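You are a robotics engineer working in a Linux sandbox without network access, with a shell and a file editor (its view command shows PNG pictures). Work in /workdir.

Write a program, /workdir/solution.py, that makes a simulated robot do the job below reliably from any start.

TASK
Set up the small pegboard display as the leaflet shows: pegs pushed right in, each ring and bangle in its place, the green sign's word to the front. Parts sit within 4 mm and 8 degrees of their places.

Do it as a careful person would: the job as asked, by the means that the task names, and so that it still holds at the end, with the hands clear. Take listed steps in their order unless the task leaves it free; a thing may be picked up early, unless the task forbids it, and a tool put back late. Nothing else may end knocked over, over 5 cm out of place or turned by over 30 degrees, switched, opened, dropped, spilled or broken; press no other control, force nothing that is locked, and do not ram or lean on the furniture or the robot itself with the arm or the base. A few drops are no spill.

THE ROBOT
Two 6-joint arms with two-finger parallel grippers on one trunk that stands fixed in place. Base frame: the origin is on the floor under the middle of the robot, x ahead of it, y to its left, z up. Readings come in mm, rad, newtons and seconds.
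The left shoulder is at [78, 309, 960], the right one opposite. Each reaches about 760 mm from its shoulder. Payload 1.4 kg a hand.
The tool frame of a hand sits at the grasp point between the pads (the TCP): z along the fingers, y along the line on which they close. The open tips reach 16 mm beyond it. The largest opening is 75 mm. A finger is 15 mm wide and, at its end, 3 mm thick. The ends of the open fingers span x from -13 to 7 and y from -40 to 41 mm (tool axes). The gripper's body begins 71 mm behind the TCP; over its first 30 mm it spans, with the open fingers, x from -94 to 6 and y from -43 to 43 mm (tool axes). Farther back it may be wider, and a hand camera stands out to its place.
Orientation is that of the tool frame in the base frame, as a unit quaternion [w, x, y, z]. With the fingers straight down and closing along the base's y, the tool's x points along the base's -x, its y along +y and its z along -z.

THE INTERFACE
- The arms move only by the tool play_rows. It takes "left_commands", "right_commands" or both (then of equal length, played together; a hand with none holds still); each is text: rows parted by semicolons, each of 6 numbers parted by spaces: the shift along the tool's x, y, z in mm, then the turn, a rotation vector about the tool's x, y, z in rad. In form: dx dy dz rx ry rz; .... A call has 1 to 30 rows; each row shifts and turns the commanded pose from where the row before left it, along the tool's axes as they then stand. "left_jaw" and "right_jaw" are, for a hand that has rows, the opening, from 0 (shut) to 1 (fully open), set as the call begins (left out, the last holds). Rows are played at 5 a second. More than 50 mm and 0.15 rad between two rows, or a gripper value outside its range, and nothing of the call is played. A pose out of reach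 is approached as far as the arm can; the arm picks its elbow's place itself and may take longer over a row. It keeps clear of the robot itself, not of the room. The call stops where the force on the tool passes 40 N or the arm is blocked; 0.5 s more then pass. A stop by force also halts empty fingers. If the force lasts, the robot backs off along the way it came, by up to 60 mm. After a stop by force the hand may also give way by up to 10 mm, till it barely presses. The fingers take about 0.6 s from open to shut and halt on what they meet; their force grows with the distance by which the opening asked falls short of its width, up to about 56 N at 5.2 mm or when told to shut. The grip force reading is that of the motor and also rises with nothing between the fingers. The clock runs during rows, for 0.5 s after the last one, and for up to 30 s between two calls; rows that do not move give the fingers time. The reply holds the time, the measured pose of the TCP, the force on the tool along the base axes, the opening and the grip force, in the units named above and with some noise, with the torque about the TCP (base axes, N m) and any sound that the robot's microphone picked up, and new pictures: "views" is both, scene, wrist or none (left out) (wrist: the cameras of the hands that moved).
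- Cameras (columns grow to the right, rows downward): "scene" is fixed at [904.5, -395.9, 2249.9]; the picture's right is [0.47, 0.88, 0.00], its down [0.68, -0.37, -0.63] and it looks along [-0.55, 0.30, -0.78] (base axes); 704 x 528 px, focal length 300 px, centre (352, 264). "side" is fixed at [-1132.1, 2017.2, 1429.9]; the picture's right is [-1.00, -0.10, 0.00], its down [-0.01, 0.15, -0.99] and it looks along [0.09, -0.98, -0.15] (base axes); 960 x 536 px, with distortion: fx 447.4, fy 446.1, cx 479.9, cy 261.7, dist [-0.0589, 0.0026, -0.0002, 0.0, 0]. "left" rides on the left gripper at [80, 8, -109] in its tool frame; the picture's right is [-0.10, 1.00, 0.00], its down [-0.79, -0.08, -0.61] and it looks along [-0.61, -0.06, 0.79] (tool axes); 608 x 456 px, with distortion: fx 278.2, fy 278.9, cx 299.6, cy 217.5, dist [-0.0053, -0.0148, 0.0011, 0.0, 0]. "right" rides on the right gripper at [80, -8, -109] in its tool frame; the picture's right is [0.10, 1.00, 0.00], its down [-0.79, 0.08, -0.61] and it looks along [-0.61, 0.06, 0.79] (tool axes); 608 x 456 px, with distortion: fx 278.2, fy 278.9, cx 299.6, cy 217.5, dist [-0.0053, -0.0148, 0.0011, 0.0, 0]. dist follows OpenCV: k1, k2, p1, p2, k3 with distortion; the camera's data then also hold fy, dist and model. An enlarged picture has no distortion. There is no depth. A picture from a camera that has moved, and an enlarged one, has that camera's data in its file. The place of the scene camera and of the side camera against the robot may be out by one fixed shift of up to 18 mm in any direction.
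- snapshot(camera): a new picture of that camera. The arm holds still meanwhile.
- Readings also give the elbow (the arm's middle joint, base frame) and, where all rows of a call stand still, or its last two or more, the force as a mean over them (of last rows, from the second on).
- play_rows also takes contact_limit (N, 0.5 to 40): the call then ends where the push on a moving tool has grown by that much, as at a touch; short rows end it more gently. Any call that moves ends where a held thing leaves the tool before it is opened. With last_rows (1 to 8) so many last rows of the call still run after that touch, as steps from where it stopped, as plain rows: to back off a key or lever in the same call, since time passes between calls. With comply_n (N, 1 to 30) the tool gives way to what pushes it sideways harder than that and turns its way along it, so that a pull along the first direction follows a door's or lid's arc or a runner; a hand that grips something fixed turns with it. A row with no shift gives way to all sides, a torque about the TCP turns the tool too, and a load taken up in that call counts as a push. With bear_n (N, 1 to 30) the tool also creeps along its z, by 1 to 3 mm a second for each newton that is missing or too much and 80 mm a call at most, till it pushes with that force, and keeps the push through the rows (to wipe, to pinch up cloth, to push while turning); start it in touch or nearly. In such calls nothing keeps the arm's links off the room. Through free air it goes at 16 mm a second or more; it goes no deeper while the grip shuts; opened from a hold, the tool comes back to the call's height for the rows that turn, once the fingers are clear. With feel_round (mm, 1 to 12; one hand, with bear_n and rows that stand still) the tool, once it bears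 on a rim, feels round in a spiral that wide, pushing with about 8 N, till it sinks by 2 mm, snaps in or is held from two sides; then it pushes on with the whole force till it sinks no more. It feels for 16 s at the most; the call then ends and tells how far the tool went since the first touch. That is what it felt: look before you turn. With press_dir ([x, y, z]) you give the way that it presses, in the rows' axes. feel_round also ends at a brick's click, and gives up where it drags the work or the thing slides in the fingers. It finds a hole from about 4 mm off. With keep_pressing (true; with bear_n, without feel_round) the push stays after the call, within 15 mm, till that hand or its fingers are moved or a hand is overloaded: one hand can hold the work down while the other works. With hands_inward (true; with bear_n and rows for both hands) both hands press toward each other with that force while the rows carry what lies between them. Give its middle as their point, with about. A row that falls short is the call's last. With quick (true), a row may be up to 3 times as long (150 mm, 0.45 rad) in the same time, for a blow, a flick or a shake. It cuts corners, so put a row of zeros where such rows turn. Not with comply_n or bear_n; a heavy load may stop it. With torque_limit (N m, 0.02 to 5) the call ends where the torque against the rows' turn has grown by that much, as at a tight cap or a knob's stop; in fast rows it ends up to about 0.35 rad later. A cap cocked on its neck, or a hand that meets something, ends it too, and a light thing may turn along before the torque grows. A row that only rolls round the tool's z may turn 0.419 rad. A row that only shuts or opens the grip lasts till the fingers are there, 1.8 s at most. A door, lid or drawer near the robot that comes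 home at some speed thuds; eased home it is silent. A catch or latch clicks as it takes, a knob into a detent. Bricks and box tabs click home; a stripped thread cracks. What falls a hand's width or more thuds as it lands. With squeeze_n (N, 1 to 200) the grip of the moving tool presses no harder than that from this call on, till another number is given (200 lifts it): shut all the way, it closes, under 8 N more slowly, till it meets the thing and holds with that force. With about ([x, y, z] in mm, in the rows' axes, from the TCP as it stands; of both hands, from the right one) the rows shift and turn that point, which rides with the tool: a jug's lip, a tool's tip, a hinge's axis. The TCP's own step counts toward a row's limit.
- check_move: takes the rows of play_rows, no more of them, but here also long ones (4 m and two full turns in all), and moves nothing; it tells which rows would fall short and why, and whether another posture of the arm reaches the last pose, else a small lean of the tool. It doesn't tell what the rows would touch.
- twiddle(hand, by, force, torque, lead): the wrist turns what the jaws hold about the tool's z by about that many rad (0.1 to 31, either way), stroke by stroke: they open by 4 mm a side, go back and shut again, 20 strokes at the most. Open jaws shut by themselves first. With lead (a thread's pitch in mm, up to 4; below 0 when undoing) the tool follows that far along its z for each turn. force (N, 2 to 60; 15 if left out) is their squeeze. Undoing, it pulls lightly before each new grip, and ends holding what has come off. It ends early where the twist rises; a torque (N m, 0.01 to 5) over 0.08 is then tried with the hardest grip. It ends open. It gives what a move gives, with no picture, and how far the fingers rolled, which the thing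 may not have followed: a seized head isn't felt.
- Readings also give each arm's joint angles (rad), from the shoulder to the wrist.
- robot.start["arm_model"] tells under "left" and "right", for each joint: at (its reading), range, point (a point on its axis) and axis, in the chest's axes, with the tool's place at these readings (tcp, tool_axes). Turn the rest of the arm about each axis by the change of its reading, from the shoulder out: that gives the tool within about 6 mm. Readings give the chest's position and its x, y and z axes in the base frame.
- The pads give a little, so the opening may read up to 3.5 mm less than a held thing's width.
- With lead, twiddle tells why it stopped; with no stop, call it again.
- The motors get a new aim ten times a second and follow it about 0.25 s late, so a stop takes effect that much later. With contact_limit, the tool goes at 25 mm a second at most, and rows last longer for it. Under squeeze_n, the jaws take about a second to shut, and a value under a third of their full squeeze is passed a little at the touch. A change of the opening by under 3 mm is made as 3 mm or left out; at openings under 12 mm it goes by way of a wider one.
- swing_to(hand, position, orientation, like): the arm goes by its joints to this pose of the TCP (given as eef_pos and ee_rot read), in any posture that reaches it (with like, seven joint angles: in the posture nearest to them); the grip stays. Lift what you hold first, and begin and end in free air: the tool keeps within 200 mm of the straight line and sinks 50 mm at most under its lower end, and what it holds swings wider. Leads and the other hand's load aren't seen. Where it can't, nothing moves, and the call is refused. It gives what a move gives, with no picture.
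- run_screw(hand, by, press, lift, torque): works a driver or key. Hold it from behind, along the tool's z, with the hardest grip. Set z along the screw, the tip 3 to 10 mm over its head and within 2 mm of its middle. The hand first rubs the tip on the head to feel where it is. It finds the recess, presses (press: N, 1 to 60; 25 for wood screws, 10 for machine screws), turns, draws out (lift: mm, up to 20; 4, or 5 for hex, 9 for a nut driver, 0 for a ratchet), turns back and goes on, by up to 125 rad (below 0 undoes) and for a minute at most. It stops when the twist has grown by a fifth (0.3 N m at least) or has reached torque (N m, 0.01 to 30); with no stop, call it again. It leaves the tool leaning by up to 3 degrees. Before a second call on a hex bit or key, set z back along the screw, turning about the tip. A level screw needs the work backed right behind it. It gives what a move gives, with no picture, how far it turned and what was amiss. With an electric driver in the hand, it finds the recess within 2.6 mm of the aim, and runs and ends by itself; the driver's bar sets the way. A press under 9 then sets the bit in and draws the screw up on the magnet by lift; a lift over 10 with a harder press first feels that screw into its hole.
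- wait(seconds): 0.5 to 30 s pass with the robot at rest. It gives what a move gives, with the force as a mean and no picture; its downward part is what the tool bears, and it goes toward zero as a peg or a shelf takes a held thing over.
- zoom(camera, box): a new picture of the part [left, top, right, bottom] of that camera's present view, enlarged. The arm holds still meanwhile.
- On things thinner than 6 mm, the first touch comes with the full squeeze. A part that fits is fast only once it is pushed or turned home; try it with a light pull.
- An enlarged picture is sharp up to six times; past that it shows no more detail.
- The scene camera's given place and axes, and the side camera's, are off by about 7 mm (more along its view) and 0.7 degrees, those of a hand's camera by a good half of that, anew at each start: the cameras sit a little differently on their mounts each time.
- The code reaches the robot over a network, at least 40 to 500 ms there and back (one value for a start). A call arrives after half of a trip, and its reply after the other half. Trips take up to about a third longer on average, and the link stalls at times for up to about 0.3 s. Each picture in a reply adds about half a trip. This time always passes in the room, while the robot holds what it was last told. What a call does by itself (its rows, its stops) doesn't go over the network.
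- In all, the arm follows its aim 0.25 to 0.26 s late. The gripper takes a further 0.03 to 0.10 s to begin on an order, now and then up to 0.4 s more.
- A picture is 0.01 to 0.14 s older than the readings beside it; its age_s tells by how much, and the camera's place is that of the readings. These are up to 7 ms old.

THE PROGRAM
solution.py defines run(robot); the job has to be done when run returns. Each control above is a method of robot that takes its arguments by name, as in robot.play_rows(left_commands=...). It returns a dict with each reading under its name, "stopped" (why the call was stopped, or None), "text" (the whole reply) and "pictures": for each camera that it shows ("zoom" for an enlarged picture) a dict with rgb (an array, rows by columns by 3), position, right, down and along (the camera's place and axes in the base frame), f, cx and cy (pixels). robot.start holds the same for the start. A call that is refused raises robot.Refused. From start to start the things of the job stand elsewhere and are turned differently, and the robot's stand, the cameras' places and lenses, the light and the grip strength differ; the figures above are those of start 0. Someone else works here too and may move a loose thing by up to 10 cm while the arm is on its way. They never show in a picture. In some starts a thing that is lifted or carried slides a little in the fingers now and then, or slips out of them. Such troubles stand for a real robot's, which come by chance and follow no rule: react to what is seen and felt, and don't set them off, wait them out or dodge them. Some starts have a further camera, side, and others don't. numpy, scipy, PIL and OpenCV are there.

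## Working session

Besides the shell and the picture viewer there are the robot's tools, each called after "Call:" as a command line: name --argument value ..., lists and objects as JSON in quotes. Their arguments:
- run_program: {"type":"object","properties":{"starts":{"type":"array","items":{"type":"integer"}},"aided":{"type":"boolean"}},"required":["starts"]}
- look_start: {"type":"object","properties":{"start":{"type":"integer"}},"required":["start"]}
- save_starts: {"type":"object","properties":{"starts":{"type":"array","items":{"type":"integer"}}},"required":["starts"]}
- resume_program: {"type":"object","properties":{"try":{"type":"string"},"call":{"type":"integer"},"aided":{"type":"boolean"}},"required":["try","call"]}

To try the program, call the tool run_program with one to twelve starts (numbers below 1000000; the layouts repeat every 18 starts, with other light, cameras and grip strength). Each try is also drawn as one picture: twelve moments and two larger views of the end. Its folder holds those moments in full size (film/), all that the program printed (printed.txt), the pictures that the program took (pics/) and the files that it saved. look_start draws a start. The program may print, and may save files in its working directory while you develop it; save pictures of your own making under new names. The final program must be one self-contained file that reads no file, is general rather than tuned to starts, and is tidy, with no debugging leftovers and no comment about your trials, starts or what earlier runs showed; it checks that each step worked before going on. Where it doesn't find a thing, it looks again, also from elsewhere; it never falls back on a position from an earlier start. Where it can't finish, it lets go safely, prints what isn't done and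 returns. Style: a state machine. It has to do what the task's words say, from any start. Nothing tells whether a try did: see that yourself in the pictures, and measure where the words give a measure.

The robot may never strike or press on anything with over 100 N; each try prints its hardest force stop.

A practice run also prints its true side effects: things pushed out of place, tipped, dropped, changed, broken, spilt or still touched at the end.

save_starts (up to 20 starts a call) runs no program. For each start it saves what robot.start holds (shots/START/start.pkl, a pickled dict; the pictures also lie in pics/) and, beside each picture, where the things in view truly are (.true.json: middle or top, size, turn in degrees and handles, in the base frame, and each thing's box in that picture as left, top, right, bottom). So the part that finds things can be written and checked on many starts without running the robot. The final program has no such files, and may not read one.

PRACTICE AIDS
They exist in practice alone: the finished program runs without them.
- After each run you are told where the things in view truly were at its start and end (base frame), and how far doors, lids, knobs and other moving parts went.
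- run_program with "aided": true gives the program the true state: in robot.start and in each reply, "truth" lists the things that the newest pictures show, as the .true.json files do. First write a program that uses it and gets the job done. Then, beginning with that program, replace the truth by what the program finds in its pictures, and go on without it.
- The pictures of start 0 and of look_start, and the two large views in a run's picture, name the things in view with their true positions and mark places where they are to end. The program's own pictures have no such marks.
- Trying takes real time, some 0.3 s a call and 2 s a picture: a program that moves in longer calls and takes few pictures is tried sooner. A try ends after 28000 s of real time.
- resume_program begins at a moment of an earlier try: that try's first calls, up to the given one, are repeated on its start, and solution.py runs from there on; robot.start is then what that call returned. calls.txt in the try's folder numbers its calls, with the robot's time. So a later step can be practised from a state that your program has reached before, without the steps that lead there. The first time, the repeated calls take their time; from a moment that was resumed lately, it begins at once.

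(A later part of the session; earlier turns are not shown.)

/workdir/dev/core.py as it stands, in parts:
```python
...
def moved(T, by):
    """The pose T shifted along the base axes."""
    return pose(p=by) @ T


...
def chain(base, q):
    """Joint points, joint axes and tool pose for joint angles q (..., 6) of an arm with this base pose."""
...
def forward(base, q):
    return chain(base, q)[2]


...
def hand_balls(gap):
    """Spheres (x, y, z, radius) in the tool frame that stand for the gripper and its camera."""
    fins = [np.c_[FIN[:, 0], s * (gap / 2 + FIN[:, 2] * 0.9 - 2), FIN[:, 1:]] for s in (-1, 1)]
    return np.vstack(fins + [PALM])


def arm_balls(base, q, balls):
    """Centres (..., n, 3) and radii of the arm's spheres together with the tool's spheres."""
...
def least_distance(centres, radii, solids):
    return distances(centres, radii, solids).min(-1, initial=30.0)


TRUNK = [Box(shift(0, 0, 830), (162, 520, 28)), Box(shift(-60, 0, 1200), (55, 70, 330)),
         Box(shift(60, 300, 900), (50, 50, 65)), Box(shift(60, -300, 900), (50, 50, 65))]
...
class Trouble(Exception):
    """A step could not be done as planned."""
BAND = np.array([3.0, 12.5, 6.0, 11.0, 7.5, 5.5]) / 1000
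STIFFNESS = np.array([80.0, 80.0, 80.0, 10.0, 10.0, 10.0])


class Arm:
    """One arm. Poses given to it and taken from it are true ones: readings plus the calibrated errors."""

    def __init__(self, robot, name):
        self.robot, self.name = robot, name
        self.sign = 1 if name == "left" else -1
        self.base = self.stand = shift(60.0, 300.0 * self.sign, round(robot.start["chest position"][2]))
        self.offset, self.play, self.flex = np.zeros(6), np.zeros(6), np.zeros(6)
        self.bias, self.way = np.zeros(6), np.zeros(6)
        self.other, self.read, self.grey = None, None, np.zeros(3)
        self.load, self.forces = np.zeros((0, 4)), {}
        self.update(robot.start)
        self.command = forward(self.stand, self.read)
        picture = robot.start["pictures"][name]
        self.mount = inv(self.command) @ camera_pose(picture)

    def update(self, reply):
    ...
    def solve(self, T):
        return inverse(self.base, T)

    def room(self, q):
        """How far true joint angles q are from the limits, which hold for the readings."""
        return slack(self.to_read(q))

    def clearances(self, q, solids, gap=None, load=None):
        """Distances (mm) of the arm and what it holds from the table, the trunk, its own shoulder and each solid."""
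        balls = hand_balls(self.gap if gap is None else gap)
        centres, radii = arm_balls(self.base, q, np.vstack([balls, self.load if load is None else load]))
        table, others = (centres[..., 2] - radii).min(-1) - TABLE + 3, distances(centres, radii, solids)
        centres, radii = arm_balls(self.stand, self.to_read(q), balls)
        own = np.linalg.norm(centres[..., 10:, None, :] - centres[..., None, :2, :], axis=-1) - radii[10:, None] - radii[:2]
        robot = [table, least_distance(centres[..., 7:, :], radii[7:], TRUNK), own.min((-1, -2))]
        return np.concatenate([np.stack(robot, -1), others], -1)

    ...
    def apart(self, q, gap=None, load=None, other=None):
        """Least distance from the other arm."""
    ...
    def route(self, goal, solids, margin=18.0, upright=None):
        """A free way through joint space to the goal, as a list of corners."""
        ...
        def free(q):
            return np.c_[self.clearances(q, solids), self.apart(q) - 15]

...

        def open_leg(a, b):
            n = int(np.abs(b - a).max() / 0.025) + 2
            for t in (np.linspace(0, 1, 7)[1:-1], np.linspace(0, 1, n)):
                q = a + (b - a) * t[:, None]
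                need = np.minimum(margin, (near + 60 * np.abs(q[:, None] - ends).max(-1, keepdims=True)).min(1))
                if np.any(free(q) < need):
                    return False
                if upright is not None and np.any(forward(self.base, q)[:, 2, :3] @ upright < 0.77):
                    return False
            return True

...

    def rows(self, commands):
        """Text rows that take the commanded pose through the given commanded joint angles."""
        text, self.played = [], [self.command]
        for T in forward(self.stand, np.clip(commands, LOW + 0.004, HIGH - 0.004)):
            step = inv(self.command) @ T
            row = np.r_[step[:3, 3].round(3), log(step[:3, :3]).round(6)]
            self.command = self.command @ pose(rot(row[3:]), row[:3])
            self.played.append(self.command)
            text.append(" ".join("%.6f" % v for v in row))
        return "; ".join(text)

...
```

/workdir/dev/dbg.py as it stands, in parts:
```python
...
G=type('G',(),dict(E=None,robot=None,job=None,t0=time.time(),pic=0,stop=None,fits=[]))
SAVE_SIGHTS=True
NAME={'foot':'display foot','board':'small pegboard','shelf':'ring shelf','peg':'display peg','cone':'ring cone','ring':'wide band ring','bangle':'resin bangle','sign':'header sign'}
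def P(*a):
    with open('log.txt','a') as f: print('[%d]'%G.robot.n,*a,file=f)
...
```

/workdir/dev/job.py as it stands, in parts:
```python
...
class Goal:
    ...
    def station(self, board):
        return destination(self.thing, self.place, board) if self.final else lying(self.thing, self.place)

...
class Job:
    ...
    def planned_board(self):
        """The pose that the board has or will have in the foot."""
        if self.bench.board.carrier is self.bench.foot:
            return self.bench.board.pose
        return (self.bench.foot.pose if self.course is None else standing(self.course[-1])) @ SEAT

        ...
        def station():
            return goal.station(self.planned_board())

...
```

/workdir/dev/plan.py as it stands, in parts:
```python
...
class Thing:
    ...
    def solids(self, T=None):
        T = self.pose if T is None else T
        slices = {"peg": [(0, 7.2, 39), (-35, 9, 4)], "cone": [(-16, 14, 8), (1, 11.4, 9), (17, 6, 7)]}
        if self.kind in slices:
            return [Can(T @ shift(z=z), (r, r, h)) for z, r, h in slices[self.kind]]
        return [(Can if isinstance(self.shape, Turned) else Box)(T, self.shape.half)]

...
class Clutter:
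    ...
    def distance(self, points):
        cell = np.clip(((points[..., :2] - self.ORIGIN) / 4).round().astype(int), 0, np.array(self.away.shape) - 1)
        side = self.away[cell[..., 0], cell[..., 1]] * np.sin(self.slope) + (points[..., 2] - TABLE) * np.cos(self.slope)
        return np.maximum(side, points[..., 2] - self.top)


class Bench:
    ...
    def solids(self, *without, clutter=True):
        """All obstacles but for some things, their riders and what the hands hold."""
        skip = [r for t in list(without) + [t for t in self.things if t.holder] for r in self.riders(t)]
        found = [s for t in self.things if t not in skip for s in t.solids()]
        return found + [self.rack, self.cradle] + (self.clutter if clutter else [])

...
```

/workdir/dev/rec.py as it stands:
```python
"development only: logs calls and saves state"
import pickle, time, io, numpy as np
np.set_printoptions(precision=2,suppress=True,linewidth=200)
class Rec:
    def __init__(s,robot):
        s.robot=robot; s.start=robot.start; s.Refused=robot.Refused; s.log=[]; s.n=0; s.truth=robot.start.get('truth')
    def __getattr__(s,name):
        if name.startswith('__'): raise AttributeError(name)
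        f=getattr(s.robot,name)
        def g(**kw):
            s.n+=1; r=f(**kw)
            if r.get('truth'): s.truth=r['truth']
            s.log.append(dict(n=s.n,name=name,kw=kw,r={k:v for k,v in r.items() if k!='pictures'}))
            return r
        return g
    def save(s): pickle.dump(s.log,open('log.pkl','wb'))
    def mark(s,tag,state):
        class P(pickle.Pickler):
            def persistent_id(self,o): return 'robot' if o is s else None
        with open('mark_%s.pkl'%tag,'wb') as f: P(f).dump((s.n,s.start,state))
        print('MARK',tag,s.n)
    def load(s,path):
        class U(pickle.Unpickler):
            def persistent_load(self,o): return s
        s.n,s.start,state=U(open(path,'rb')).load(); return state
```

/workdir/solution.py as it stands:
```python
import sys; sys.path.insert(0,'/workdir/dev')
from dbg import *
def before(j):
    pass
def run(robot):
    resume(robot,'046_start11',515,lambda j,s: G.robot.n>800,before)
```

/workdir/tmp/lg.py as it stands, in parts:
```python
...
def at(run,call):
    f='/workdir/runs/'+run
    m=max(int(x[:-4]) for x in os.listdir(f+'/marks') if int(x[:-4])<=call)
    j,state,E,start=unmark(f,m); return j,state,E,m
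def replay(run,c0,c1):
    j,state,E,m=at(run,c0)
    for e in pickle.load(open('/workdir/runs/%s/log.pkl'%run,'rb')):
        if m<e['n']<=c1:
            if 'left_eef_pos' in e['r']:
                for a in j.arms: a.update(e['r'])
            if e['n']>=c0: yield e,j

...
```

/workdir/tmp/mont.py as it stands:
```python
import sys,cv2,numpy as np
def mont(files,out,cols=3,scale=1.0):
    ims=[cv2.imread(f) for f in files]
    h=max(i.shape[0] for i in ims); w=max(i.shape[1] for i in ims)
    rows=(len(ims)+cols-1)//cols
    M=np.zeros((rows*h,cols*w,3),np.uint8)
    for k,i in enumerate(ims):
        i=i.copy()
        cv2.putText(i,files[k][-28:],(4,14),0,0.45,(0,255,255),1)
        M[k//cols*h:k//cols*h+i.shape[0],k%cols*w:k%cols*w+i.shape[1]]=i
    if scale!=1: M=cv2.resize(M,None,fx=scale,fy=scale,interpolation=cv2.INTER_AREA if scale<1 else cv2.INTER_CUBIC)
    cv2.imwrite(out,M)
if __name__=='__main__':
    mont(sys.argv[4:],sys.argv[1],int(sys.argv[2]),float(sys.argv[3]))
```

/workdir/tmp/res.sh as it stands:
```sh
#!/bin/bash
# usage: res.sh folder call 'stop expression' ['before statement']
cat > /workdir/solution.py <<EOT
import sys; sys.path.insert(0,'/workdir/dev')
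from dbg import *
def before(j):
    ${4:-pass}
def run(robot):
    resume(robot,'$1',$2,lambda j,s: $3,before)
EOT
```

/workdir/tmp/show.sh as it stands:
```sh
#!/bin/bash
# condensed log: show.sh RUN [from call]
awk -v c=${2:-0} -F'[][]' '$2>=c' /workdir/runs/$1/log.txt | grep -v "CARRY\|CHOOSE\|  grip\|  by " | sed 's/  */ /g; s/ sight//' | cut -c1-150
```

Call:
resume_program --try "046_start11" --call 515 --aided true

```text
start 11: the program ran to its end; ended at 1079 s after 80 calls; force stops 0; side effects: show shelf is still touched; picture: runs/047_start11/film.png
truly, at the start (base frame, mm): display foot middle [450.0, 3.0, 757.0], turned -82.0 degrees; small pegboard middle [411.0, 299.0, 865.0], turned -1.0 degrees; display peg middle [274.0, 115.0, 759.0], turned -80.0 degrees; display peg middle [281.0, 77.0, 759.0], turned -80.0 degrees; display peg middle [287.0, 42.0, 759.0], turned -80.0 degrees; display peg middle [293.0, 6.0, 759.0], turned -80.0 degrees; display peg middle [299.0, -29.0, 759.0], turned -80.0 degrees; display peg middle [305.0, -65.0, 759.0], turned -80.0 degrees; ring shelf middle [329.0, 209.0, 748.0], turned 176.0 degrees; ring cone middle [557.0, -225.0, 764.0], turned -105.0 degrees; wide band ring middle [506.0, -228.0, 744.0], turned -66.0 degrees; ring cone middle [440.0, -259.0, 764.0], turned -94.0 degrees; wide band ring middle [421.0, -189.0, 744.0], turned -80.0 degrees; resin bangle middle [321.0, -277.0, 748.0], turned -101.0 degrees; resin bangle middle [210.0, -152.0, 748.0], turned -103.0 degrees; resin bangle middle [209.0, -289.0, 748.0], turned -86.0 degrees
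truly, at the end (base frame, mm): display foot middle [481.0, -16.0, 757.0], turned -76.0 degrees; small pegboard middle [489.0, -15.0, 864.0], turned -76.0 degrees; display peg middle [481.0, -109.0, 945.0], turned 102.0 degrees; display peg middle [481.0, -109.0, 855.0], turned 104.0 degrees; display peg middle [437.0, 65.0, 945.0], turned 105.0 degrees; display peg middle [459.0, -23.0, 810.0], turned 114.0 degrees; display peg middle [437.0, 65.0, 810.0], turned 112.0 degrees; display peg middle [459.0, -23.0, 945.0], turned 106.0 degrees; ring shelf middle [222.0, 419.0, 1071.0], turned 37.0 degrees; ring cone middle [557.0, -225.0, 764.0], turned -105.0 degrees; wide band ring middle [506.0, -228.0, 744.0], turned -66.0 degrees; ring cone middle [440.0, -259.0, 764.0], turned -94.0 degrees; wide band ring middle [421.0, -189.0, 744.0], turned -80.0 degrees; resin bangle middle [321.0, -277.0, 748.0], turned -101.0 degrees; resin bangle middle [210.0, -152.0, 748.0], turned -103.0 degrees; resin bangle middle [209.0, -289.0, 748.0], turned -86.0 degrees
place: no free way for the left arm
place: no free way for the left arm
place: no free way for the left arm
place: no free way for the left arm
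place: no free way for the left arm
place: no free way for the left arm
not done: the shelf is not in its place
not done: the ring is not in its place
not done: the cone is not in its place
not done: the ring is not in its place
not done: the cone is not in its place
not done: the orange is not in its place
not done: the teal is not in its place
not done: the pink is not in its place
not done: the purple is not in its place
not done: the sign is not in its place
```

```bash
cd /workdir; bash tmp/show.sh 047_start11 | cut -c1-130 | head -50; cat tmp/ow.py tmp/lg.py | head -60
```

```text
[515] PICK shelf 359s
[519] shelf sup 1.00 n 204 d [ 1.3 0.7 -0.9] [0.1 0.2 0.1] err [ 1.1 0.7 -0.4]
[522] shelf sup 0.99 n 204 d [-0.1 0.1 0.2] [ 0.2 -0. -0. ] err [ 1. 0.8 -0.2]
[524] settle 0.96 in 1
[529] shelf held sup 0.99 n 158 d [ 0. 0.7 -0.3] [-0. 0.1 -0. ] err [ 1.1 0.2 -0.2]
[529] PLACE shelf 379s
[532] shelf held sup 0.94 n 158 d [ 0. 0. -0.] [-0.1 -0. -0. ] err [1.9 0. 0.2]
[535] shelf held sup 0.94 n 159 d [-0.1 -0.1 0.1] [-0.1 -0.1 0. ] err [ 0.6 -1.3 0.1]
[541] settle 0.36 in 5
[548] shelf sup 0.99 n 189 d [-0.9 -0.1 -0.5] [-0.1 0.2 0. ] err [ 1.4 -0.3 0. ]
[548] PICK shelf 400s
[553] shelf sup 0.99 n 205 d [-3.2 2.8 0.6] [0.5 0.2 0.3] err [-1.9 2.4 0.6]
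[556] shelf sup 0.97 n 204 d [-0.1 0.2 0.4] [0. 0. 0.] err [-2. 2.6 1. ]
[558] settle 1.01 in 1
[563] shelf held sup 0.94 n 160 d [-0.2 0.5 -0.6] [0.4 0.1 0.4] err [-0.3 1.9 1.5]
[563] HAND_OVER shelf 419s
[566] shelf held sup 1.00 n 162 d [-0. -0. 0.1] [-0.2 -0.3 0.1] err [-0.3 0.9 -0.2]
[570] shelf held sup 0.84 n 249 d [ 1.3 0.5 -1.2] [-0.9 -0. 0.3] err [-0.7 -0.6 -0.1]
[572] settle 0.82 in 1
[578] shelf held sup 0.93 n 121 d [-0.2 0.9 -0.2] [-0.4 -0.1 0.2] err [ 0.1 -0.6 0.1]
[578] PLACE shelf 447s
[578] TROUBLE no free way for the left arm ['place', 'travel', 'go', 'route']
[578] RECOVER shelf 448s
[581] shelf held sup 0.91 n 123 d [ 0. 0.1 -0.2] [-0.1 -0. -0. ] err [-0.3 0.5 0.8]
[581] PLACE shelf 453s
[581] TROUBLE no free way for the left arm ['place', 'travel', 'go', 'route']
[581] RECOVER shelf 454s
[584] shelf held sup 0.93 n 120 d [-0. -0. 0.] [-0. 0. 0.] err [-0.1 0.3 0.8]
[584] PLACE shelf 459s
[584] TROUBLE no free way for the left arm ['place', 'travel', 'go', 'route']
[584] RECOVER shelf 460s
[587] shelf held sup 0.93 n 121 d [ 0. 0. -0.2] [-0. -0. -0.] err [-0.1 0.1 1.1]
[587] PLACE shelf 465s
[587] TROUBLE no free way for the left arm ['place', 'travel', 'go', 'route']
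[587] RECOVER shelf 466s
[590] shelf held sup 0.91 n 121 d [-0. -0. 0.2] [-0. 0. 0.1] err [ 0.1 -0.1 1.1]
[590] PLACE shelf 471s
[590] TROUBLE no free way for the left arm ['place', 'travel', 'go', 'route']
[590] RECOVER shelf 472s
[593] shelf held sup 0.92 n 121 d [0. 0. 0.] [0. 0. 0.] err [-0.8 -0.2 1.1]
[593] PLACE shelf 477s
[593] TROUBLE no free way for the left arm ['place', 'travel', 'go', 'route']
[593] RECOVER shelf 479s
[594] FINISH shelf 481s
"offline world"
from tr import *
from plan import *
def world(L):
    b,A,E=pickle.load(open('/workdir/tmp/w%d.pkl'%L,'rb'))
    for a in A: a.postures=easy_postures(a); a.read=park(a); a.way=np.zeros(6)
    return b,A,None
"offline access to a run: job state at a mark and arm poses at calls"
import sys; sys.path.insert(0,'/workdir/dev')
from dbg import *
import os
def at(run,call):
    f='/workdir/runs/'+run
    m=max(int(x[:-4]) for x in os.listdir(f+'/marks') if int(x[:-4])<=call)
    j,state,E,start=unmark(f,m); return j,state,E,m
def replay(run,c0,c1):
    j,state,E,m=at(run,c0)
    for e in pickle.load(open('/workdir/runs/%s/log.pkl'%run,'rb')):
        if m<e['n']<=c1:
            if 'left_eef_pos' in e['r']:
                for a in j.arms: a.update(e['r'])
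            if e['n']>=c0: yield e,j

def sighting(path):
    d=pickle.load(open(path,'rb')); v=d['view']; v.rgb=cv2.imdecode(v.rgb,1); v.open=cv2.imdecode(v.open,0); return d
def views_of(run):
    f='/workdir/runs/'+run; log=pickle.load(open(f+'/log.pkl','rb')); pics=sorted(glob.glob(f+'/pics/*.json'),key=lambda p:int(os.path.basename(p).split('_')[0]))
    shots=[e for e in log if e['name'] in('zoom','snapshot')]; out={}
    for e,p in zip(shots,pics[-len(shots):]):
        for e2,j in replay(run,e['n']-1,e['n']): pass
        d=json.load(open(p)); d['rgb']=cv2.imread(p[:-4]+'png')[...,::-1]
        out[e['n']]=View(next(a for a in j.arms if a.name==e['kw']['camera']),d),j
    return out
```

```bash
cd /workdir/tmp; export OMP_NUM_THREADS=1 OPENBLAS_NUM_THREADS=1; cat > t1.py <<'EOF'
from lg import *
j,state,E,m=at('047_start11',578); print(state,m)
th=j.step.thing; arm=th.holder; st=j.goal.station(j.planned_board())
print(np.round(inv(th.local),2), j.like)
S=j.bench.solids()
for d in [0*UP]+list(st.way):
    T=moved(st.poses[j.like]@inv(th.local),d); q=arm.solve(T); c=arm.clearances(q,S)
    print(q.round(2),arm.room(q).round(2),c.round(0).astype(int).tolist(),arm.apart(q))
print(arm.q.round(2),arm.clearances(arm.q,S).round(0).astype(int).tolist(),arm.apart(arm.q), arm.other.q.round(2))
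EOF
python t1.py
```

```text
State.PLACE 578
[[ -0.     0.01   1.   -16.51]
 [  1.    -0.     0.     0.87]
 [  0.     1.    -0.01  -0.82]
 [  0.     0.     0.     1.  ]] 0
[-1.07  1.18  1.87 -1.38  0.3   1.49] 0.17 [38, 30, 210, 25, 2, 30, -6, 1, -8, 2, 30, 30, 30, 30, 30, 30, 30, 30, 30, 30, 30, 30, 30, 30, 30, 30, 30, 30, 55, 30, 30, 34, 52, 147] 231.27025827608247
[-1.06  1.13  1.89 -1.36  0.3   1.49] 0.19 [52, 30, 206, 56, 2, 30, 7, 9, 6, 10, 30, 30, 30, 30, 30, 30, 30, 30, 30, 30, 30, 30, 30, 30, 30, 30, 30, 30, 30, 30, 30, 30, 187, 153] 227.3967138873037
[-1.1   1.01  1.96 -1.3   0.27  1.48] 0.17 [83, 30, 191, 30, 16, 30, 49, 48, 38, 37, 30, 30, 30, 30, 30, 30, 30, 30, 30, 30, 30, 30, 30, 30, 30, 30, 30, 30, 30, 30, 30, 30, 30, 177] 209.4549075676809
[-0.06  0.6   2.05  0.78  2.39 -1.7 ] [36, 30, 190, 30, 44, 30, 49, 48, 30, 30, 30, 30, 30, 30, 30, 30, 30, 30, 30, 30, 30, 30, 30, 30, 30, 30, 30, 30, 30, 30, 30, 41, 150, 116] 430.6206238471859 [-0.58 -0.61  1.9   1.2   1.58  0.01]
```

```bash
cd /workdir; python - <<'EOF'
s=open('dev/core.py').read()
a=s.index('        def open_leg(a, b):'); b=s.index('    def rows(self, commands):')
s=s[:a]+'''        def advance(a, b):
            """The farthest free point on the straight way from a to b."""
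            line = np.linspace(a, b, int(np.abs(b - a).max() / 0.025) + 2)
            for first in range(1, len(line), 24):
                q = line[first:first + 24]
                need = np.minimum(margin, (near + 60 * np.abs(q[:, None] - ends).max(-1, keepdims=True)).min(1))
                barred = np.any(free(q) < need, 1)
                if upright is not None:
                    barred |= forward(self.base, q)[:, 2, :3] @ upright < 0.77
                if barred.any():
                    return line[max(first + barred.argmax() - 3, 0)]
            return b

        def grow(tree, aim):
            way = min(tree, key=lambda w: np.linalg.norm((w[-1] - aim) * SWEEP))
            tree.append(way + [advance(way[-1], aim)])
            return tree[-1]

        def shortened(way):
            """Leaves out the corners that are not needed."""
            if len(way) < 3:
                return way
            k = next(k for k in range(len(way) - 1, 0, -1) if k == 1 or advance(way[0], way[k]) is way[k])
            return way[:1] + shortened(way[k:])

        if advance(start, goal) is goal:
            return [goal]
        random = np.random.default_rng(self.routes)
        trees, self.routes = [[[start]], [[goal]]], self.routes + 1
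        for spread in np.geomspace(0.15, 1.0, 24):
            along = np.clip(random.uniform(-0.3, 1.3, (100, 1)), 0, 1)
            vias = start + (goal - start) * along + random.normal(0, spread, (100, 6))
            vias = vias[(self.room(vias) > 0.05) & (free(vias).min(1) > margin + 8)]
            for k, via in enumerate(vias[:30]):
                out = grow(trees[k % 2], via)
                back = grow(trees[1 - k % 2], out[-1])
                if back[-1] is out[-1]:
                    way = (out + back[-2::-1])[::1 - 2 * (k % 2)]
                    halves = [q for a, b in zip(way, way[1:]) for q in (a, (a + b) / 2)]
                    return shortened(halves + [goal])[1:]
        raise Trouble("no free way for the %s arm" % self.name)

'''+s[b:]
s=s.replace("STIFFNESS = np.array([80.0, 80.0, 80.0, 10.0, 10.0, 10.0])\n","STIFFNESS = np.array([80.0, 80.0, 80.0, 10.0, 10.0, 10.0])\nSWEEP = np.array([1.0, 1.0, 1.0, 0.7, 0.5, 0.3])\n")
s=s.replace("        self.load, self.forces = np.zeros((0, 4)), {}\n        self.update(robot.start)","        self.load, self.forces, self.routes = np.zeros((0, 4)), {}, 0\n        self.update(robot.start)")
s=s.replace('''class Arm:
    """One arm. Poses given to it and taken from it are true ones: readings plus the calibrated errors."""
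''','''class Arm:
    """One arm. Poses given to it and taken from it are true ones: readings plus the calibrated errors."""
''')
open('dev/core.py','w').write(s)
s=open('dev/dbg.py').read()
s=s.replace("SAVE_SIGHTS=True\n","SAVE_SIGHTS=True\nArm.routes=0\n")
open('dev/dbg.py','w').write(s)
EOF
cd tmp; echo "Arm.routes=0" >> ow.py; export OMP_NUM_THREADS=1 OPENBLAS_NUM_THREADS=1; cat >> t1.py <<'EOF'
for k in range(5):
    t=time.time(); w=arm.route(q,S); print(len(w),np.abs(np.diff([arm.q]+w,axis=0)).max(1).sum(),time.time()-t)
EOF
python t1.py | tail -5
```

```text
[-1.07  1.18  1.87 -1.38  0.3   1.49] 0.17 [38, 30, 210, 25, 2, 30, -6, 1, -8, 2, 30, 30, 30, 30, 30, 30, 30, 30, 30, 30, 30, 30, 30, 30, 30, 30, 30, 30, 55, 30, 30, 34, 52, 147] 231.27025827608247
[-1.06  1.13  1.89 -1.36  0.3   1.49] 0.19 [52, 30, 206, 56, 2, 30, 7, 9, 6, 10, 30, 30, 30, 30, 30, 30, 30, 30, 30, 30, 30, 30, 30, 30, 30, 30, 30, 30, 30, 30, 30, 30, 187, 153] 227.3967138873037
[-1.1   1.01  1.96 -1.3   0.27  1.48] 0.17 [83, 30, 191, 30, 16, 30, 49, 48, 38, 37, 30, 30, 30, 30, 30, 30, 30, 30, 30, 30, 30, 30, 30, 30, 30, 30, 30, 30, 30, 30, 30, 30, 30, 177] 209.4549075676809
[-0.06  0.6   2.05  0.78  2.39 -1.7 ] [36, 30, 190, 30, 44, 30, 49, 48, 30, 30, 30, 30, 30, 30, 30, 30, 30, 30, 30, 30, 30, 30, 30, 30, 30, 30, 30, 30, 30, 30, 30, 41, 150, 116] 430.6206238471859 [-0.58 -0.61  1.9   1.2   1.58  0.01]
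5 4.38923010399576 1.2581241130828857Traceback (most recent call last):
  File "/workdir/tmp/t1.py", line 11, in <module>
    t=time.time(); w=arm.route(q,S); print(len(w),np.abs(np.diff([arm.q]+w,axis=0)).max(1).sum(),time.time()-t)
                     ~~~~~~~~~^^^^^
  File "/workdir/dev/core.py", line 406, in route
    raise Trouble("no free way for the %s arm" % self.name)
core.Trouble: no free way for the left arm
```

```bash
cd /workdir/tmp; export OMP_NUM_THREADS=1 OPENBLAS_NUM_THREADS=1; cat > t2.py <<'EOF'
exec(open('t1.py').read().split('for d in')[0])
T=moved(st.poses[j.like]@inv(th.local),st.way[1]); g=arm.solve(T)
r=np.random.default_rng(0)
for name,c in (('goal',g),('start',arm.q)):
  for sp in (.1,.2,.4,.8):
    v=c+r.normal(0,sp,(2000,6)); ok=arm.room(v)>.05; C=arm.clearances(v[ok],S)
    print(name,sp,ok.mean(),(C.min(1)>26).mean().round(2),(C<26).mean(0).round(2)[[0,1,2,3,4,-1,-2,-3,-4]])
for t in np.linspace(0,1,11):
    q=arm.q+(g-arm.q)*t; c=arm.clearances(q,S); print(round(t,1),forward(arm.base,q)[:3,3].round(),c.min().round(),c.argmin())
EOF
python t2.py | tail -19
```

```text
goal 0.1 0.8595 0.01 [0.13 0.4  0.   0.19 0.66 0.   0.08 0.18 0.  ]
goal 0.2 0.6205 0.08 [0.3  0.41 0.   0.3  0.51 0.   0.18 0.32 0.02]
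goal 0.4 0.3915 0.2 [0.48 0.42 0.   0.18 0.26 0.03 0.34 0.33 0.07]
goal 0.8 0.201 0.32 [0.47 0.37 0.   0.06 0.1  0.09 0.4  0.14 0.08]
start 0.1 0.9935 0.36 [0.33 0.   0.   0.09 0.17 0.   0.02 0.24 0.28]
start 0.2 0.885 0.33 [0.36 0.06 0.   0.11 0.22 0.   0.14 0.21 0.31]
start 0.4 0.6385 0.35 [0.39 0.23 0.03 0.08 0.15 0.03 0.29 0.15 0.22]
start 0.8 0.298 0.43 [0.37 0.32 0.07 0.05 0.07 0.05 0.29 0.11 0.11]
0.0 [348. 130. 843.] 30.0 1
0.1 [345. 119. 799.] -9.0 0
0.2 [356. 114. 757.] -37.0 0
0.3 [381. 109. 726.] -55.0 0
0.4 [415. 101. 711.] -88.0 0
0.5 [449.  86. 715.] -92.0 0
0.6 [475.  66. 736.] -67.0 0
0.7 [483.  45. 769.] -27.0 3
0.8 [473.  25. 806.] -14.0 4
0.9 [445.  11. 839.] -19.0 4
1.0 [403.   4. 863.] 16.0 4
```

```bash
cd /workdir; python - <<'EOF'
s=open('dev/core.py').read()
a=s.index('            along = np.clip(random'); b=s.index('                out = grow(trees[k % 2], via)')
s=s[:a]+'''            vias = start + (goal - start) * random.uniform(0, 1, (60, 1)) + random.normal(0, spread, (60, 6))
            shifted = np.tile(forward(self.base, ends), (30, 1, 1))
            shifted[:, :3, 3] += random.normal((-50, 0, 120), 150, (60, 3)) * (spread + 0.15)
            vias = random.permutation(np.vstack([vias, self.solve(shifted)]))
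            vias = vias[(self.room(vias) > 0.05) & (free(vias).min(1) > margin + 2)]
            for k, via in enumerate(vias[:30]):
'''+s[b:]
s=s.replace('''                    return shortened(halves + [goal])[1:]
''','''                    return shortened(halves + [goal])[1:]
            margin = max(margin - 0.5, 10.0)
''')
open('dev/core.py','w').write(s)
EOF
cd tmp;  export OMP_NUM_THREADS=1 OPENBLAS_NUM_THREADS=1; sed -i 's/range(5)/range(12)/' t1.py; python t1.py | tail -12
```

```text
7 6.351188581757484 3.385162591934204
3 3.900816706728322 2.165637731552124
7 4.93962209838312 5.033382415771484
5 5.11316092416007 3.416259527206421
5 3.528689677204139 2.2361769676208496
5 4.904118508010712 4.801499843597412
5 4.801483301045827 2.7073633670806885
6 4.250997454700012 2.159667730331421
5 5.663493334778821 5.139816522598267
6 4.560204566359615 3.2490506172180176
5 4.864479953763522 4.327850103378296
5 3.567387907766282 2.570112466812134
```

```bash
cd /workdir; bash tmp/res.sh 047_start11 578 "G.robot.n>900"
```

```text
(no output)
```

Call:
resume_program --try "047_start11" --call 578 --aided true

```text
start 11: the program ran to its end; ended at 1109 s after 30 calls; force stops 0; side effects: none; picture: runs/048_start11/film.png
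truly, at the start (base frame, mm): display foot middle [450.0, 3.0, 757.0], turned -82.0 degrees; small pegboard middle [411.0, 299.0, 865.0], turned -1.0 degrees; display peg middle [274.0, 115.0, 759.0], turned -80.0 degrees; display peg middle [281.0, 77.0, 759.0], turned -80.0 degrees; display peg middle [287.0, 42.0, 759.0], turned -80.0 degrees; display peg middle [293.0, 6.0, 759.0], turned -80.0 degrees; display peg middle [299.0, -29.0, 759.0], turned -80.0 degrees; display peg middle [305.0, -65.0, 759.0], turned -80.0 degrees; ring shelf middle [329.0, 209.0, 748.0], turned 176.0 degrees; ring cone middle [557.0, -225.0, 764.0], turned -105.0 degrees; wide band ring middle [506.0, -228.0, 744.0], turned -66.0 degrees; ring cone middle [440.0, -259.0, 764.0], turned -94.0 degrees; wide band ring middle [421.0, -189.0, 744.0], turned -80.0 degrees; resin bangle middle [321.0, -277.0, 748.0], turned -101.0 degrees; resin bangle middle [210.0, -152.0, 748.0], turned -103.0 degrees; resin bangle middle [209.0, -289.0, 748.0], turned -86.0 degrees
truly, at the end (base frame, mm): display foot middle [481.0, -16.0, 757.0], turned -76.0 degrees; small pegboard middle [489.0, -15.0, 864.0], turned -76.0 degrees; display peg middle [480.0, -109.0, 945.0], turned 102.0 degrees; display peg middle [481.0, -109.0, 855.0], turned 104.0 degrees; display peg middle [437.0, 65.0, 945.0], turned 105.0 degrees; display peg middle [459.0, -23.0, 810.0], turned 117.0 degrees; display peg middle [437.0, 65.0, 810.0], turned 116.0 degrees; display peg middle [459.0, -23.0, 945.0], turned 106.0 degrees; ring shelf middle [443.0, 20.0, 818.0], turned -76.0 degrees; ring cone middle [557.0, -225.0, 764.0], turned -105.0 degrees; wide band ring middle [506.0, -228.0, 744.0], turned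 -66.0 degrees; ring cone middle [440.0, -259.0, 764.0], turned -94.0 degrees; wide band ring middle [421.0, -189.0, 744.0], turned -80.0 degrees; resin bangle middle [321.0, -277.0, 748.0], turned -101.0 degrees; resin bangle middle [210.0, -152.0, 748.0], turned -103.0 degrees; resin bangle middle [209.0, -289.0, 748.0], turned -86.0 degrees
place: the left arm was held up
pick: the left arm was held up on its way
pick: the left arm was held up on its way
pick: the left arm was held up on its way
pick: the left arm was held up on its way
pick: the left arm was held up on its way
not done: the shelf is not in its place
not done: the ring is not in its place
not done: the cone is not in its place
not done: the ring is not in its place
not done: the cone is not in its place
not done: the orange is not in its place
not done: the teal is not in its place
not done: the pink is not in its place
not done: the purple is not in its place
not done: the sign is not in its place
```

```bash
cd /workdir; bash tmp/show.sh 048_start11 | cut -c1-330 | head -40; grep '  !' runs/048_start11/log.txt | head -3 | cut -c1-400
```

```text
[578] PLACE shelf 80s
[583] board sup 0.97 n 120 d [0. 1.4 0.2] [0. 0. 0.3] err [-0.1 -1.1 -1. ]
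[583] shelf held sup 0.98 n 122 d [-0.1 -0.1 0.2] [0.1 0.1 0.2] err [ 0.2 -1. -0.6]
[586] board sup 0.97 n 154 d [ 0.1 0.1 -0.2] [-0. -0. 0.] err [ 0. -1. -1.2]
[586] shelf held sup 0.94 n 122 d [0. 0. 0.] [ 0.1 0. -0.2] err [ 0.1 -0.4 -0.6]
[591] settle 0.61 in 4
[596] ! left None left hand out of reach, approached as far as the arm can: row 2 (row 2: the arm would meet the robot's body; short by 15.0 mm and 0.
[596] TROUBLE the left arm was held up ['place', 'withdraw', 'move']
[596] misfit 0.0 mm 0.0 deg
[596] RECOVER shelf 116s
[596] PICK shelf 116s
[598] ! left None left hand out of reach, approached as far as the arm can: row 1 (row 1: the arm would meet the robot's body; short by 22.0 mm and 0.
[598] TROUBLE the left arm was held up on its way ['pick', 'approach', 'travel', 'go']
[598] RECOVER shelf 117s
[598] PICK shelf 117s
[600] ! left None left hand out of reach, approached as far as the arm can: row 1 (row 1: the arm would meet the robot's body; short by 23.0 mm and 0.
[600] TROUBLE the left arm was held up on its way ['pick', 'approach', 'travel', 'go']
[600] RECOVER shelf 118s
[600] PICK shelf 118s
[602] ! left None left hand out of reach, approached as far as the arm can: row 1 (row 1: the arm would meet the robot's body; short by 23.0 mm and 0.
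[602] TROUBLE the left arm was held up on its way ['pick', 'approach', 'travel', 'go']
[602] RECOVER shelf 119s
[602] PICK shelf 119s
[604] ! left None left hand out of reach, approached as far as the arm can: row 1 (row 1: the arm would meet the robot's body; short by 23.0 mm and 0.
[604] TROUBLE the left arm was held up on its way ['pick', 'approach', 'travel', 'go']
[604] RECOVER shelf 120s
[604] PICK shelf 120s
[606] ! left None left hand out of reach, approached as far as the arm can: row 1 (row 1: the arm would meet the robot's body; short by 23.0 mm and 0.
[606] TROUBLE the left arm was held up on its way ['pick', 'approach', 'travel', 'go']
[606] RECOVER shelf 122s
[606] FINISH shelf 122s
[596]   ! left None left hand out of reach, approached as far as the arm can: row 2 (row 2: the arm would meet the robot's body; short by 15.0 mm and 0.0 rad)
[598]   ! left None left hand out of reach, approached as far as the arm can: row 1 (row 1: the arm would meet the robot's body; short by 22.0 mm and 0.017 rad)
[600]   ! left None left hand out of reach, approached as far as the arm can: row 1 (row 1: the arm would meet the robot's body; short by 23.0 mm and 0.017 rad)
```

```bash
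cd /workdir/tmp; export OMP_NUM_THREADS=1 OPENBLAS_NUM_THREADS=1; cat > t2.py <<'EOF'
from lg import *
for e,j in replay('048_start11',595,600):
    a=j.arms[0]
    pts,ax,T=chain(a.stand,a.read)
    c,r=arm_balls(a.stand,a.read,hand_balls(a.gap))
    d=np.array([s.distance(c)-r for s in TRUNK])
    k=np.argsort(d[0])[:4]
    print(e['n'],a.read.round(2),'knuckle',pts[3].round(),'wrist',pts[4].round(),'tcp',T[:3,3].round(), k,d[0][k].round(),c[k].round().tolist(), str(e['kw'])[:150])
print(a.q.round(2), a.clearances(a.q,[]))
EOF
python t2.py
```

```text
595 [-1.09  1.15  1.91 -1.39  0.27  1.42] knuckle [219.  -2. 828.] wrist [253. -67. 820.] tcp [406.  12. 813.] [ 6  7 54  9] [16. 17. 46. 47.] [[210.0, 16.0, 888.0], [219.0, -2.0, 828.0], [240.0, -70.0, 820.0], [238.0, -38.0, 869.0]] {'left_commands': '-0.270000 1.437000 -4.144000 -0.001804 0.001460 -0.006983; -0.344000 2.055000 -6.244000 -0.002443 0.002036 -0.010123; -0.672000 0.8
596 [-1.11  1.12  1.94 -1.38  0.25  1.42] knuckle [212.  -2. 837.] wrist [245. -68. 829.] tcp [398.  11. 823.] [ 7  6 54  9] [10. 16. 37. 41.] [[212.0, -2.0, 837.0], [203.0, 16.0, 897.0], [231.0, -71.0, 830.0], [230.0, -39.0, 878.0]] {'left_commands': '-0.480000 10.383000 -10.032000 0.005600 0.000729 0.018962; -1.021000 11.211000 -9.359000 -0.001061 -0.001024 -0.003492'}
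597 [-1.11  1.12  1.94 -1.38  0.25  1.42] knuckle [212.  -2. 837.] wrist [245. -68. 829.] tcp [398.  11. 823.] [ 7  6 54  9] [10. 16. 37. 41.] [[212.0, -2.0, 837.0], [203.0, 16.0, 897.0], [231.0, -70.0, 830.0], [230.0, -39.0, 878.0]] {'squeeze_n': 200, 'left_jaw': 0.4533333333333333, 'left_commands': '0.490000 1.587000 -1.094000 -0.003299 -0.000320 0.008223; 0.000000 0.000000 0.000
598 [-1.11  1.12  1.94 -1.38  0.25  1.42] knuckle [212.  -2. 837.] wrist [245. -68. 829.] tcp [398.  11. 823.] [ 7  6 54  9] [10. 16. 37. 41.] [[212.0, -2.0, 837.0], [203.0, 16.0, 897.0], [231.0, -71.0, 830.0], [230.0, -39.0, 878.0]] {'left_commands': '-4.098000 18.429000 -12.729000 -0.004203 0.004219 -0.012705'}
599 [-1.11  1.11  1.94 -1.38  0.25  1.42] knuckle [212.  -2. 837.] wrist [245. -68. 829.] tcp [398.  11. 823.] [ 7  6 54  9] [10. 16. 37. 41.] [[212.0, -2.0, 837.0], [203.0, 16.0, 897.0], [231.0, -71.0, 830.0], [230.0, -39.0, 878.0]] {'squeeze_n': 200, 'left_jaw': 0.4533333333333333, 'left_commands': '0.490000 1.588000 -1.094000 -0.003304 -0.000321 0.008225; -0.000000 0.000000 0.00
600 [-1.11  1.11  1.94 -1.38  0.25  1.42] knuckle [212.  -2. 837.] wrist [245. -68. 829.] tcp [398.  11. 823.] [ 7  6 54  9] [10. 16. 37. 41.] [[212.0, -2.0, 837.0], [203.0, 16.0, 897.0], [231.0, -71.0, 830.0], [230.0, -39.0, 878.0]] {'left_commands': '-4.178000 18.346000 -12.634000 -0.004330 0.004714 -0.012936'}
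[-1.15  1.13  1.94 -1.39  0.21  1.48] [ 44.45  10.13 192.92]
```

View /workdir/runs/048_start11/film.png

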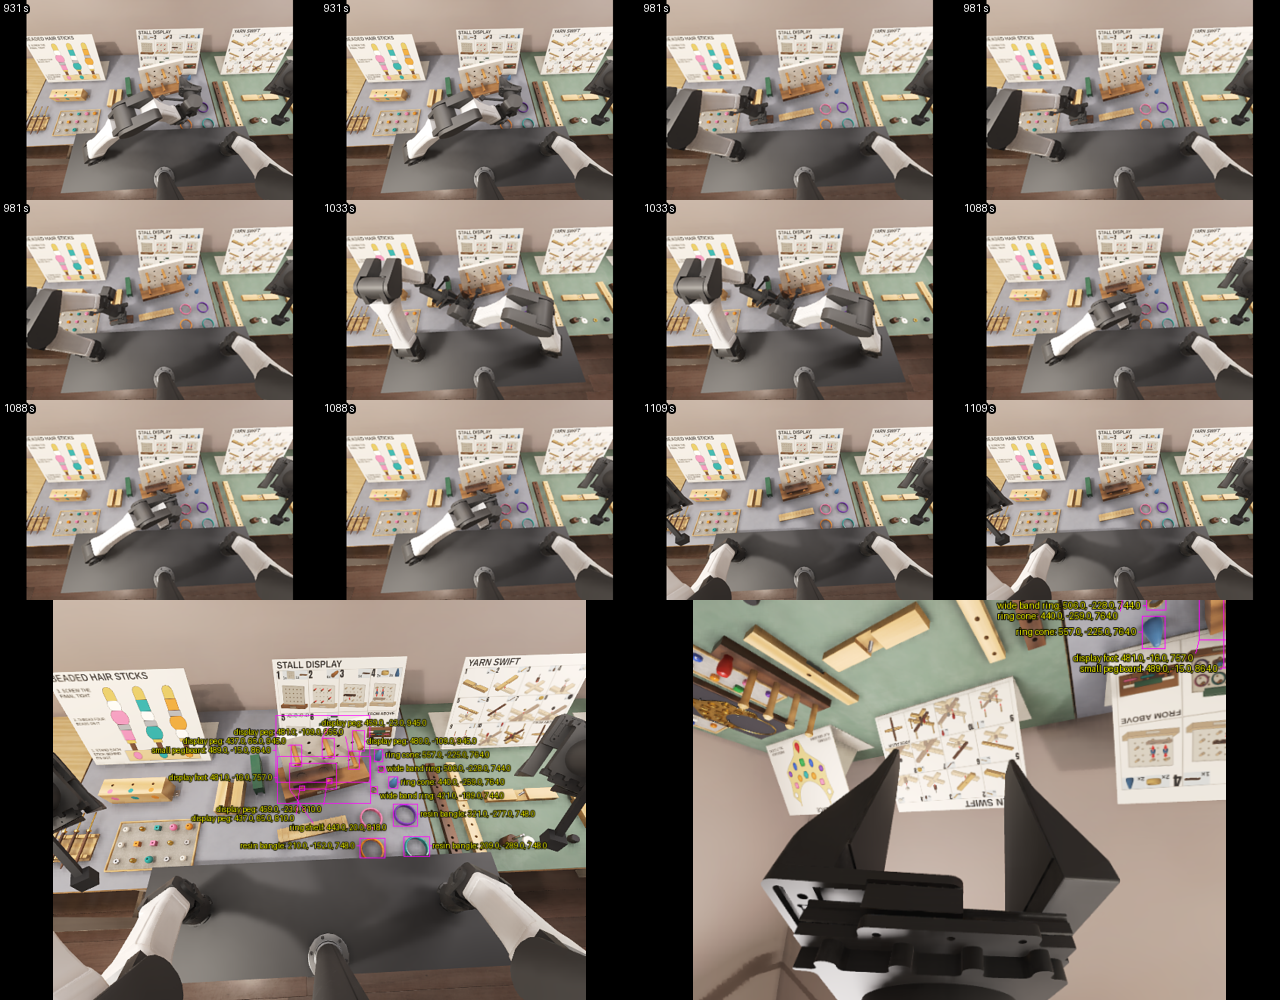

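```bash
cd /workdir; python - <<'EOF'
s=open('dev/core.py').read()
s=s.replace("least_distance(centres[..., 7:, :], radii[7:], TRUNK), own","least_distance(centres[..., 4:, :], radii[4:] + 14 * (radii[4:] > 35), TRUNK), own")
open('dev/core.py','w').write(s)
EOF
bash tmp/res.sh 048_start11 608 "G.robot.n>1000" "j.step.done=True; j.step.troubles=0; return State.CHOOSE"; ls runs/048_start11/marks; tail -2 runs/048_start11/calls.txt
```

```text
578.pkl
596.pkl
598.pkl
600.pkl
602.pkl
604.pkl
606.pkl
607 1106.9 s play_rows
608 1108.5 s play_rows
```

```bash
cd /workdir; bash tmp/res.sh 048_start11 596 "G.robot.n>1000" "j.step.done=True; j.step.troubles=0; j.exits={a:[] for a in j.arms}; return State.CHOOSE"
```

```text
(no output)
```

Call:
resume_program --try "048_start11" --call 596 --aided true

```text
start 11: the program ran to its end; ended at 1313 s after 113 calls; force stops 0; side effects: show ring is still touched; picture: runs/049_start11/film.png
truly, at the start (base frame, mm): display foot middle [450.0, 3.0, 757.0], turned -82.0 degrees; small pegboard middle [411.0, 299.0, 865.0], turned -1.0 degrees; display peg middle [274.0, 115.0, 759.0], turned -80.0 degrees; display peg middle [281.0, 77.0, 759.0], turned -80.0 degrees; display peg middle [287.0, 42.0, 759.0], turned -80.0 degrees; display peg middle [293.0, 6.0, 759.0], turned -80.0 degrees; display peg middle [299.0, -29.0, 759.0], turned -80.0 degrees; display peg middle [305.0, -65.0, 759.0], turned -80.0 degrees; ring shelf middle [329.0, 209.0, 748.0], turned 176.0 degrees; ring cone middle [557.0, -225.0, 764.0], turned -105.0 degrees; wide band ring middle [506.0, -228.0, 744.0], turned -66.0 degrees; ring cone middle [440.0, -259.0, 764.0], turned -94.0 degrees; wide band ring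 middle [421.0, -189.0, 744.0], turned -80.0 degrees; resin bangle middle [321.0, -277.0, 748.0], turned -101.0 degrees; resin bangle middle [210.0, -152.0, 748.0], turned -103.0 degrees; resin bangle middle [209.0, -289.0, 748.0], turned -86.0 degrees
truly, at the end (base frame, mm): display foot middle [481.0, -16.0, 757.0], turned -76.0 degrees; small pegboard middle [489.0, -15.0, 864.0], turned -76.0 degrees; display peg middle [480.0, -109.0, 945.0], turned 102.0 degrees; display peg middle [481.0, -109.0, 855.0], turned 104.0 degrees; display peg middle [437.0, 65.0, 945.0], turned 105.0 degrees; display peg middle [459.0, -23.0, 810.0], turned 117.0 degrees; display peg middle [437.0, 65.0, 810.0], turned 116.0 degrees; display peg middle [459.0, -23.0, 945.0], turned 106.0 degrees; ring shelf middle [443.0, 20.0, 818.0], turned -76.0 degrees; ring cone middle [557.0, -225.0, 764.0], turned -105.0 degrees; wide band ring middle [506.0, -228.0, 744.0], turned -66.0 degrees; ring cone middle [440.0, -259.0, 764.0], turned -94.0 degrees; wide band ring middle [249.0, -412.0, 1075.0], turned -79.0 degrees; resin bangle middle [321.0, -277.0, 748.0], turned -101.0 degrees; resin bangle middle [210.0, -152.0, 748.0], turned -103.0 degrees; resin bangle middle [209.0, -289.0, 748.0], turned -86.0 degrees
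place: the cone is not where it was
place: the cone is not where it was
place: the cone is not where it was
place: the cone is not where it was
place: the cone is not where it was
place: the cone is not where it was
not done: the ring is not in its place
not done: the cone is not in its place
not done: the ring is not in its place
not done: the cone is not in its place
not done: the orange is not in its place
not done: the teal is not in its place
not done: the pink is not in its place
not done: the purple is not in its place
not done: the sign is not in its place
```

```bash
cd /workdir; bash tmp/show.sh 049_start11 | cut -c1-330 | head -24; cd runs/049_start11; python ../../tmp/mont.py /workdir/tmp/m.png 3 0.7 $(ls s*.jpg | head -6)
```

```text
[596] PICK ring 30s
[603] ring sup 0.97 n 151 d [ 0.6 -0.3 0.8] [-0.1 -0.1 0.1] err [ 0.7 -0. 0.3]
[606] ring sup 1.00 n 146 d [ 0.5 -0.2 -0.8] [-0.3 -0.2 0.2] err [ 1.2 -0.2 -0.5]
[609] settle 0.93 in 2
[614] ring held sup 0.94 n 66 d [-0.3 0.9 0.7] [-0. -1.5 -0.1] err [ 2.1 -0.8 -1.1]
[614] PLACE ring 52s
[617] cone sup 0.58 n 92 d [3. 0.2 0.5] [ 0.5 -0.4 -0. ] err [3. 0.3 1.4]
[617] ring held sup 1.00 n 68 d [ 0. -0. -0.] [0. 0.2 0. ] err [ 2.3 0.3 -1.2]
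[620] cone FAILED sup 0.33 n 67 d [-0.7 -0.1 0.6] [-0.1 -0. -0.1] err [2.4 0.2 1.9]
[620] TROUBLE the cone is not where it was ['place', 'observe']
[620] RECOVER ring 60s
[622] SEARCH ring 62s
[631] ring held sup 0.99 n 69 d [-0.2 0. 0.2] [-0. -0.3 0. ] err [ 1.6 -0.1 -1.1]
[631] PLACE ring 82s
[635] cone sup 0.49 n 85 d [3.6 2.8 0.6] [ 1. 0. -0.1] err [ 4.1 0.7 -1.8]
[635] ring held sup 0.91 n 67 d [-0.1 0. 0.2] [ 0. -0.3 0. ] err [ 1.8 -0.1 -1.9]
[638] cone FAILED sup 0.29 n 69 d [-0.4 0.3 0.4] [0.1 0.1 0.1] err [ 3.7 1. -1.4]
[638] TROUBLE the cone is not where it was ['place', 'observe']
[638] RECOVER ring 92s
[640] SEARCH ring 94s
[649] ring held sup 0.91 n 68 d [ 0. 0. -0.1] [ 0.1 -0.1 0. ] err [ 2.1 0.4 -1.2]
[649] PLACE ring 116s
[654] cone sup 0.58 n 79 d [4.5 1.8 1.1] [ 0.4 0.2 -0.1] err [2.7 1. 1.3]
[654] ring held sup 0.91 n 70 d [ 0. -0. -0.] [0.1 0.1 0. ] err [ 2.4 1.1 -2. ]
```

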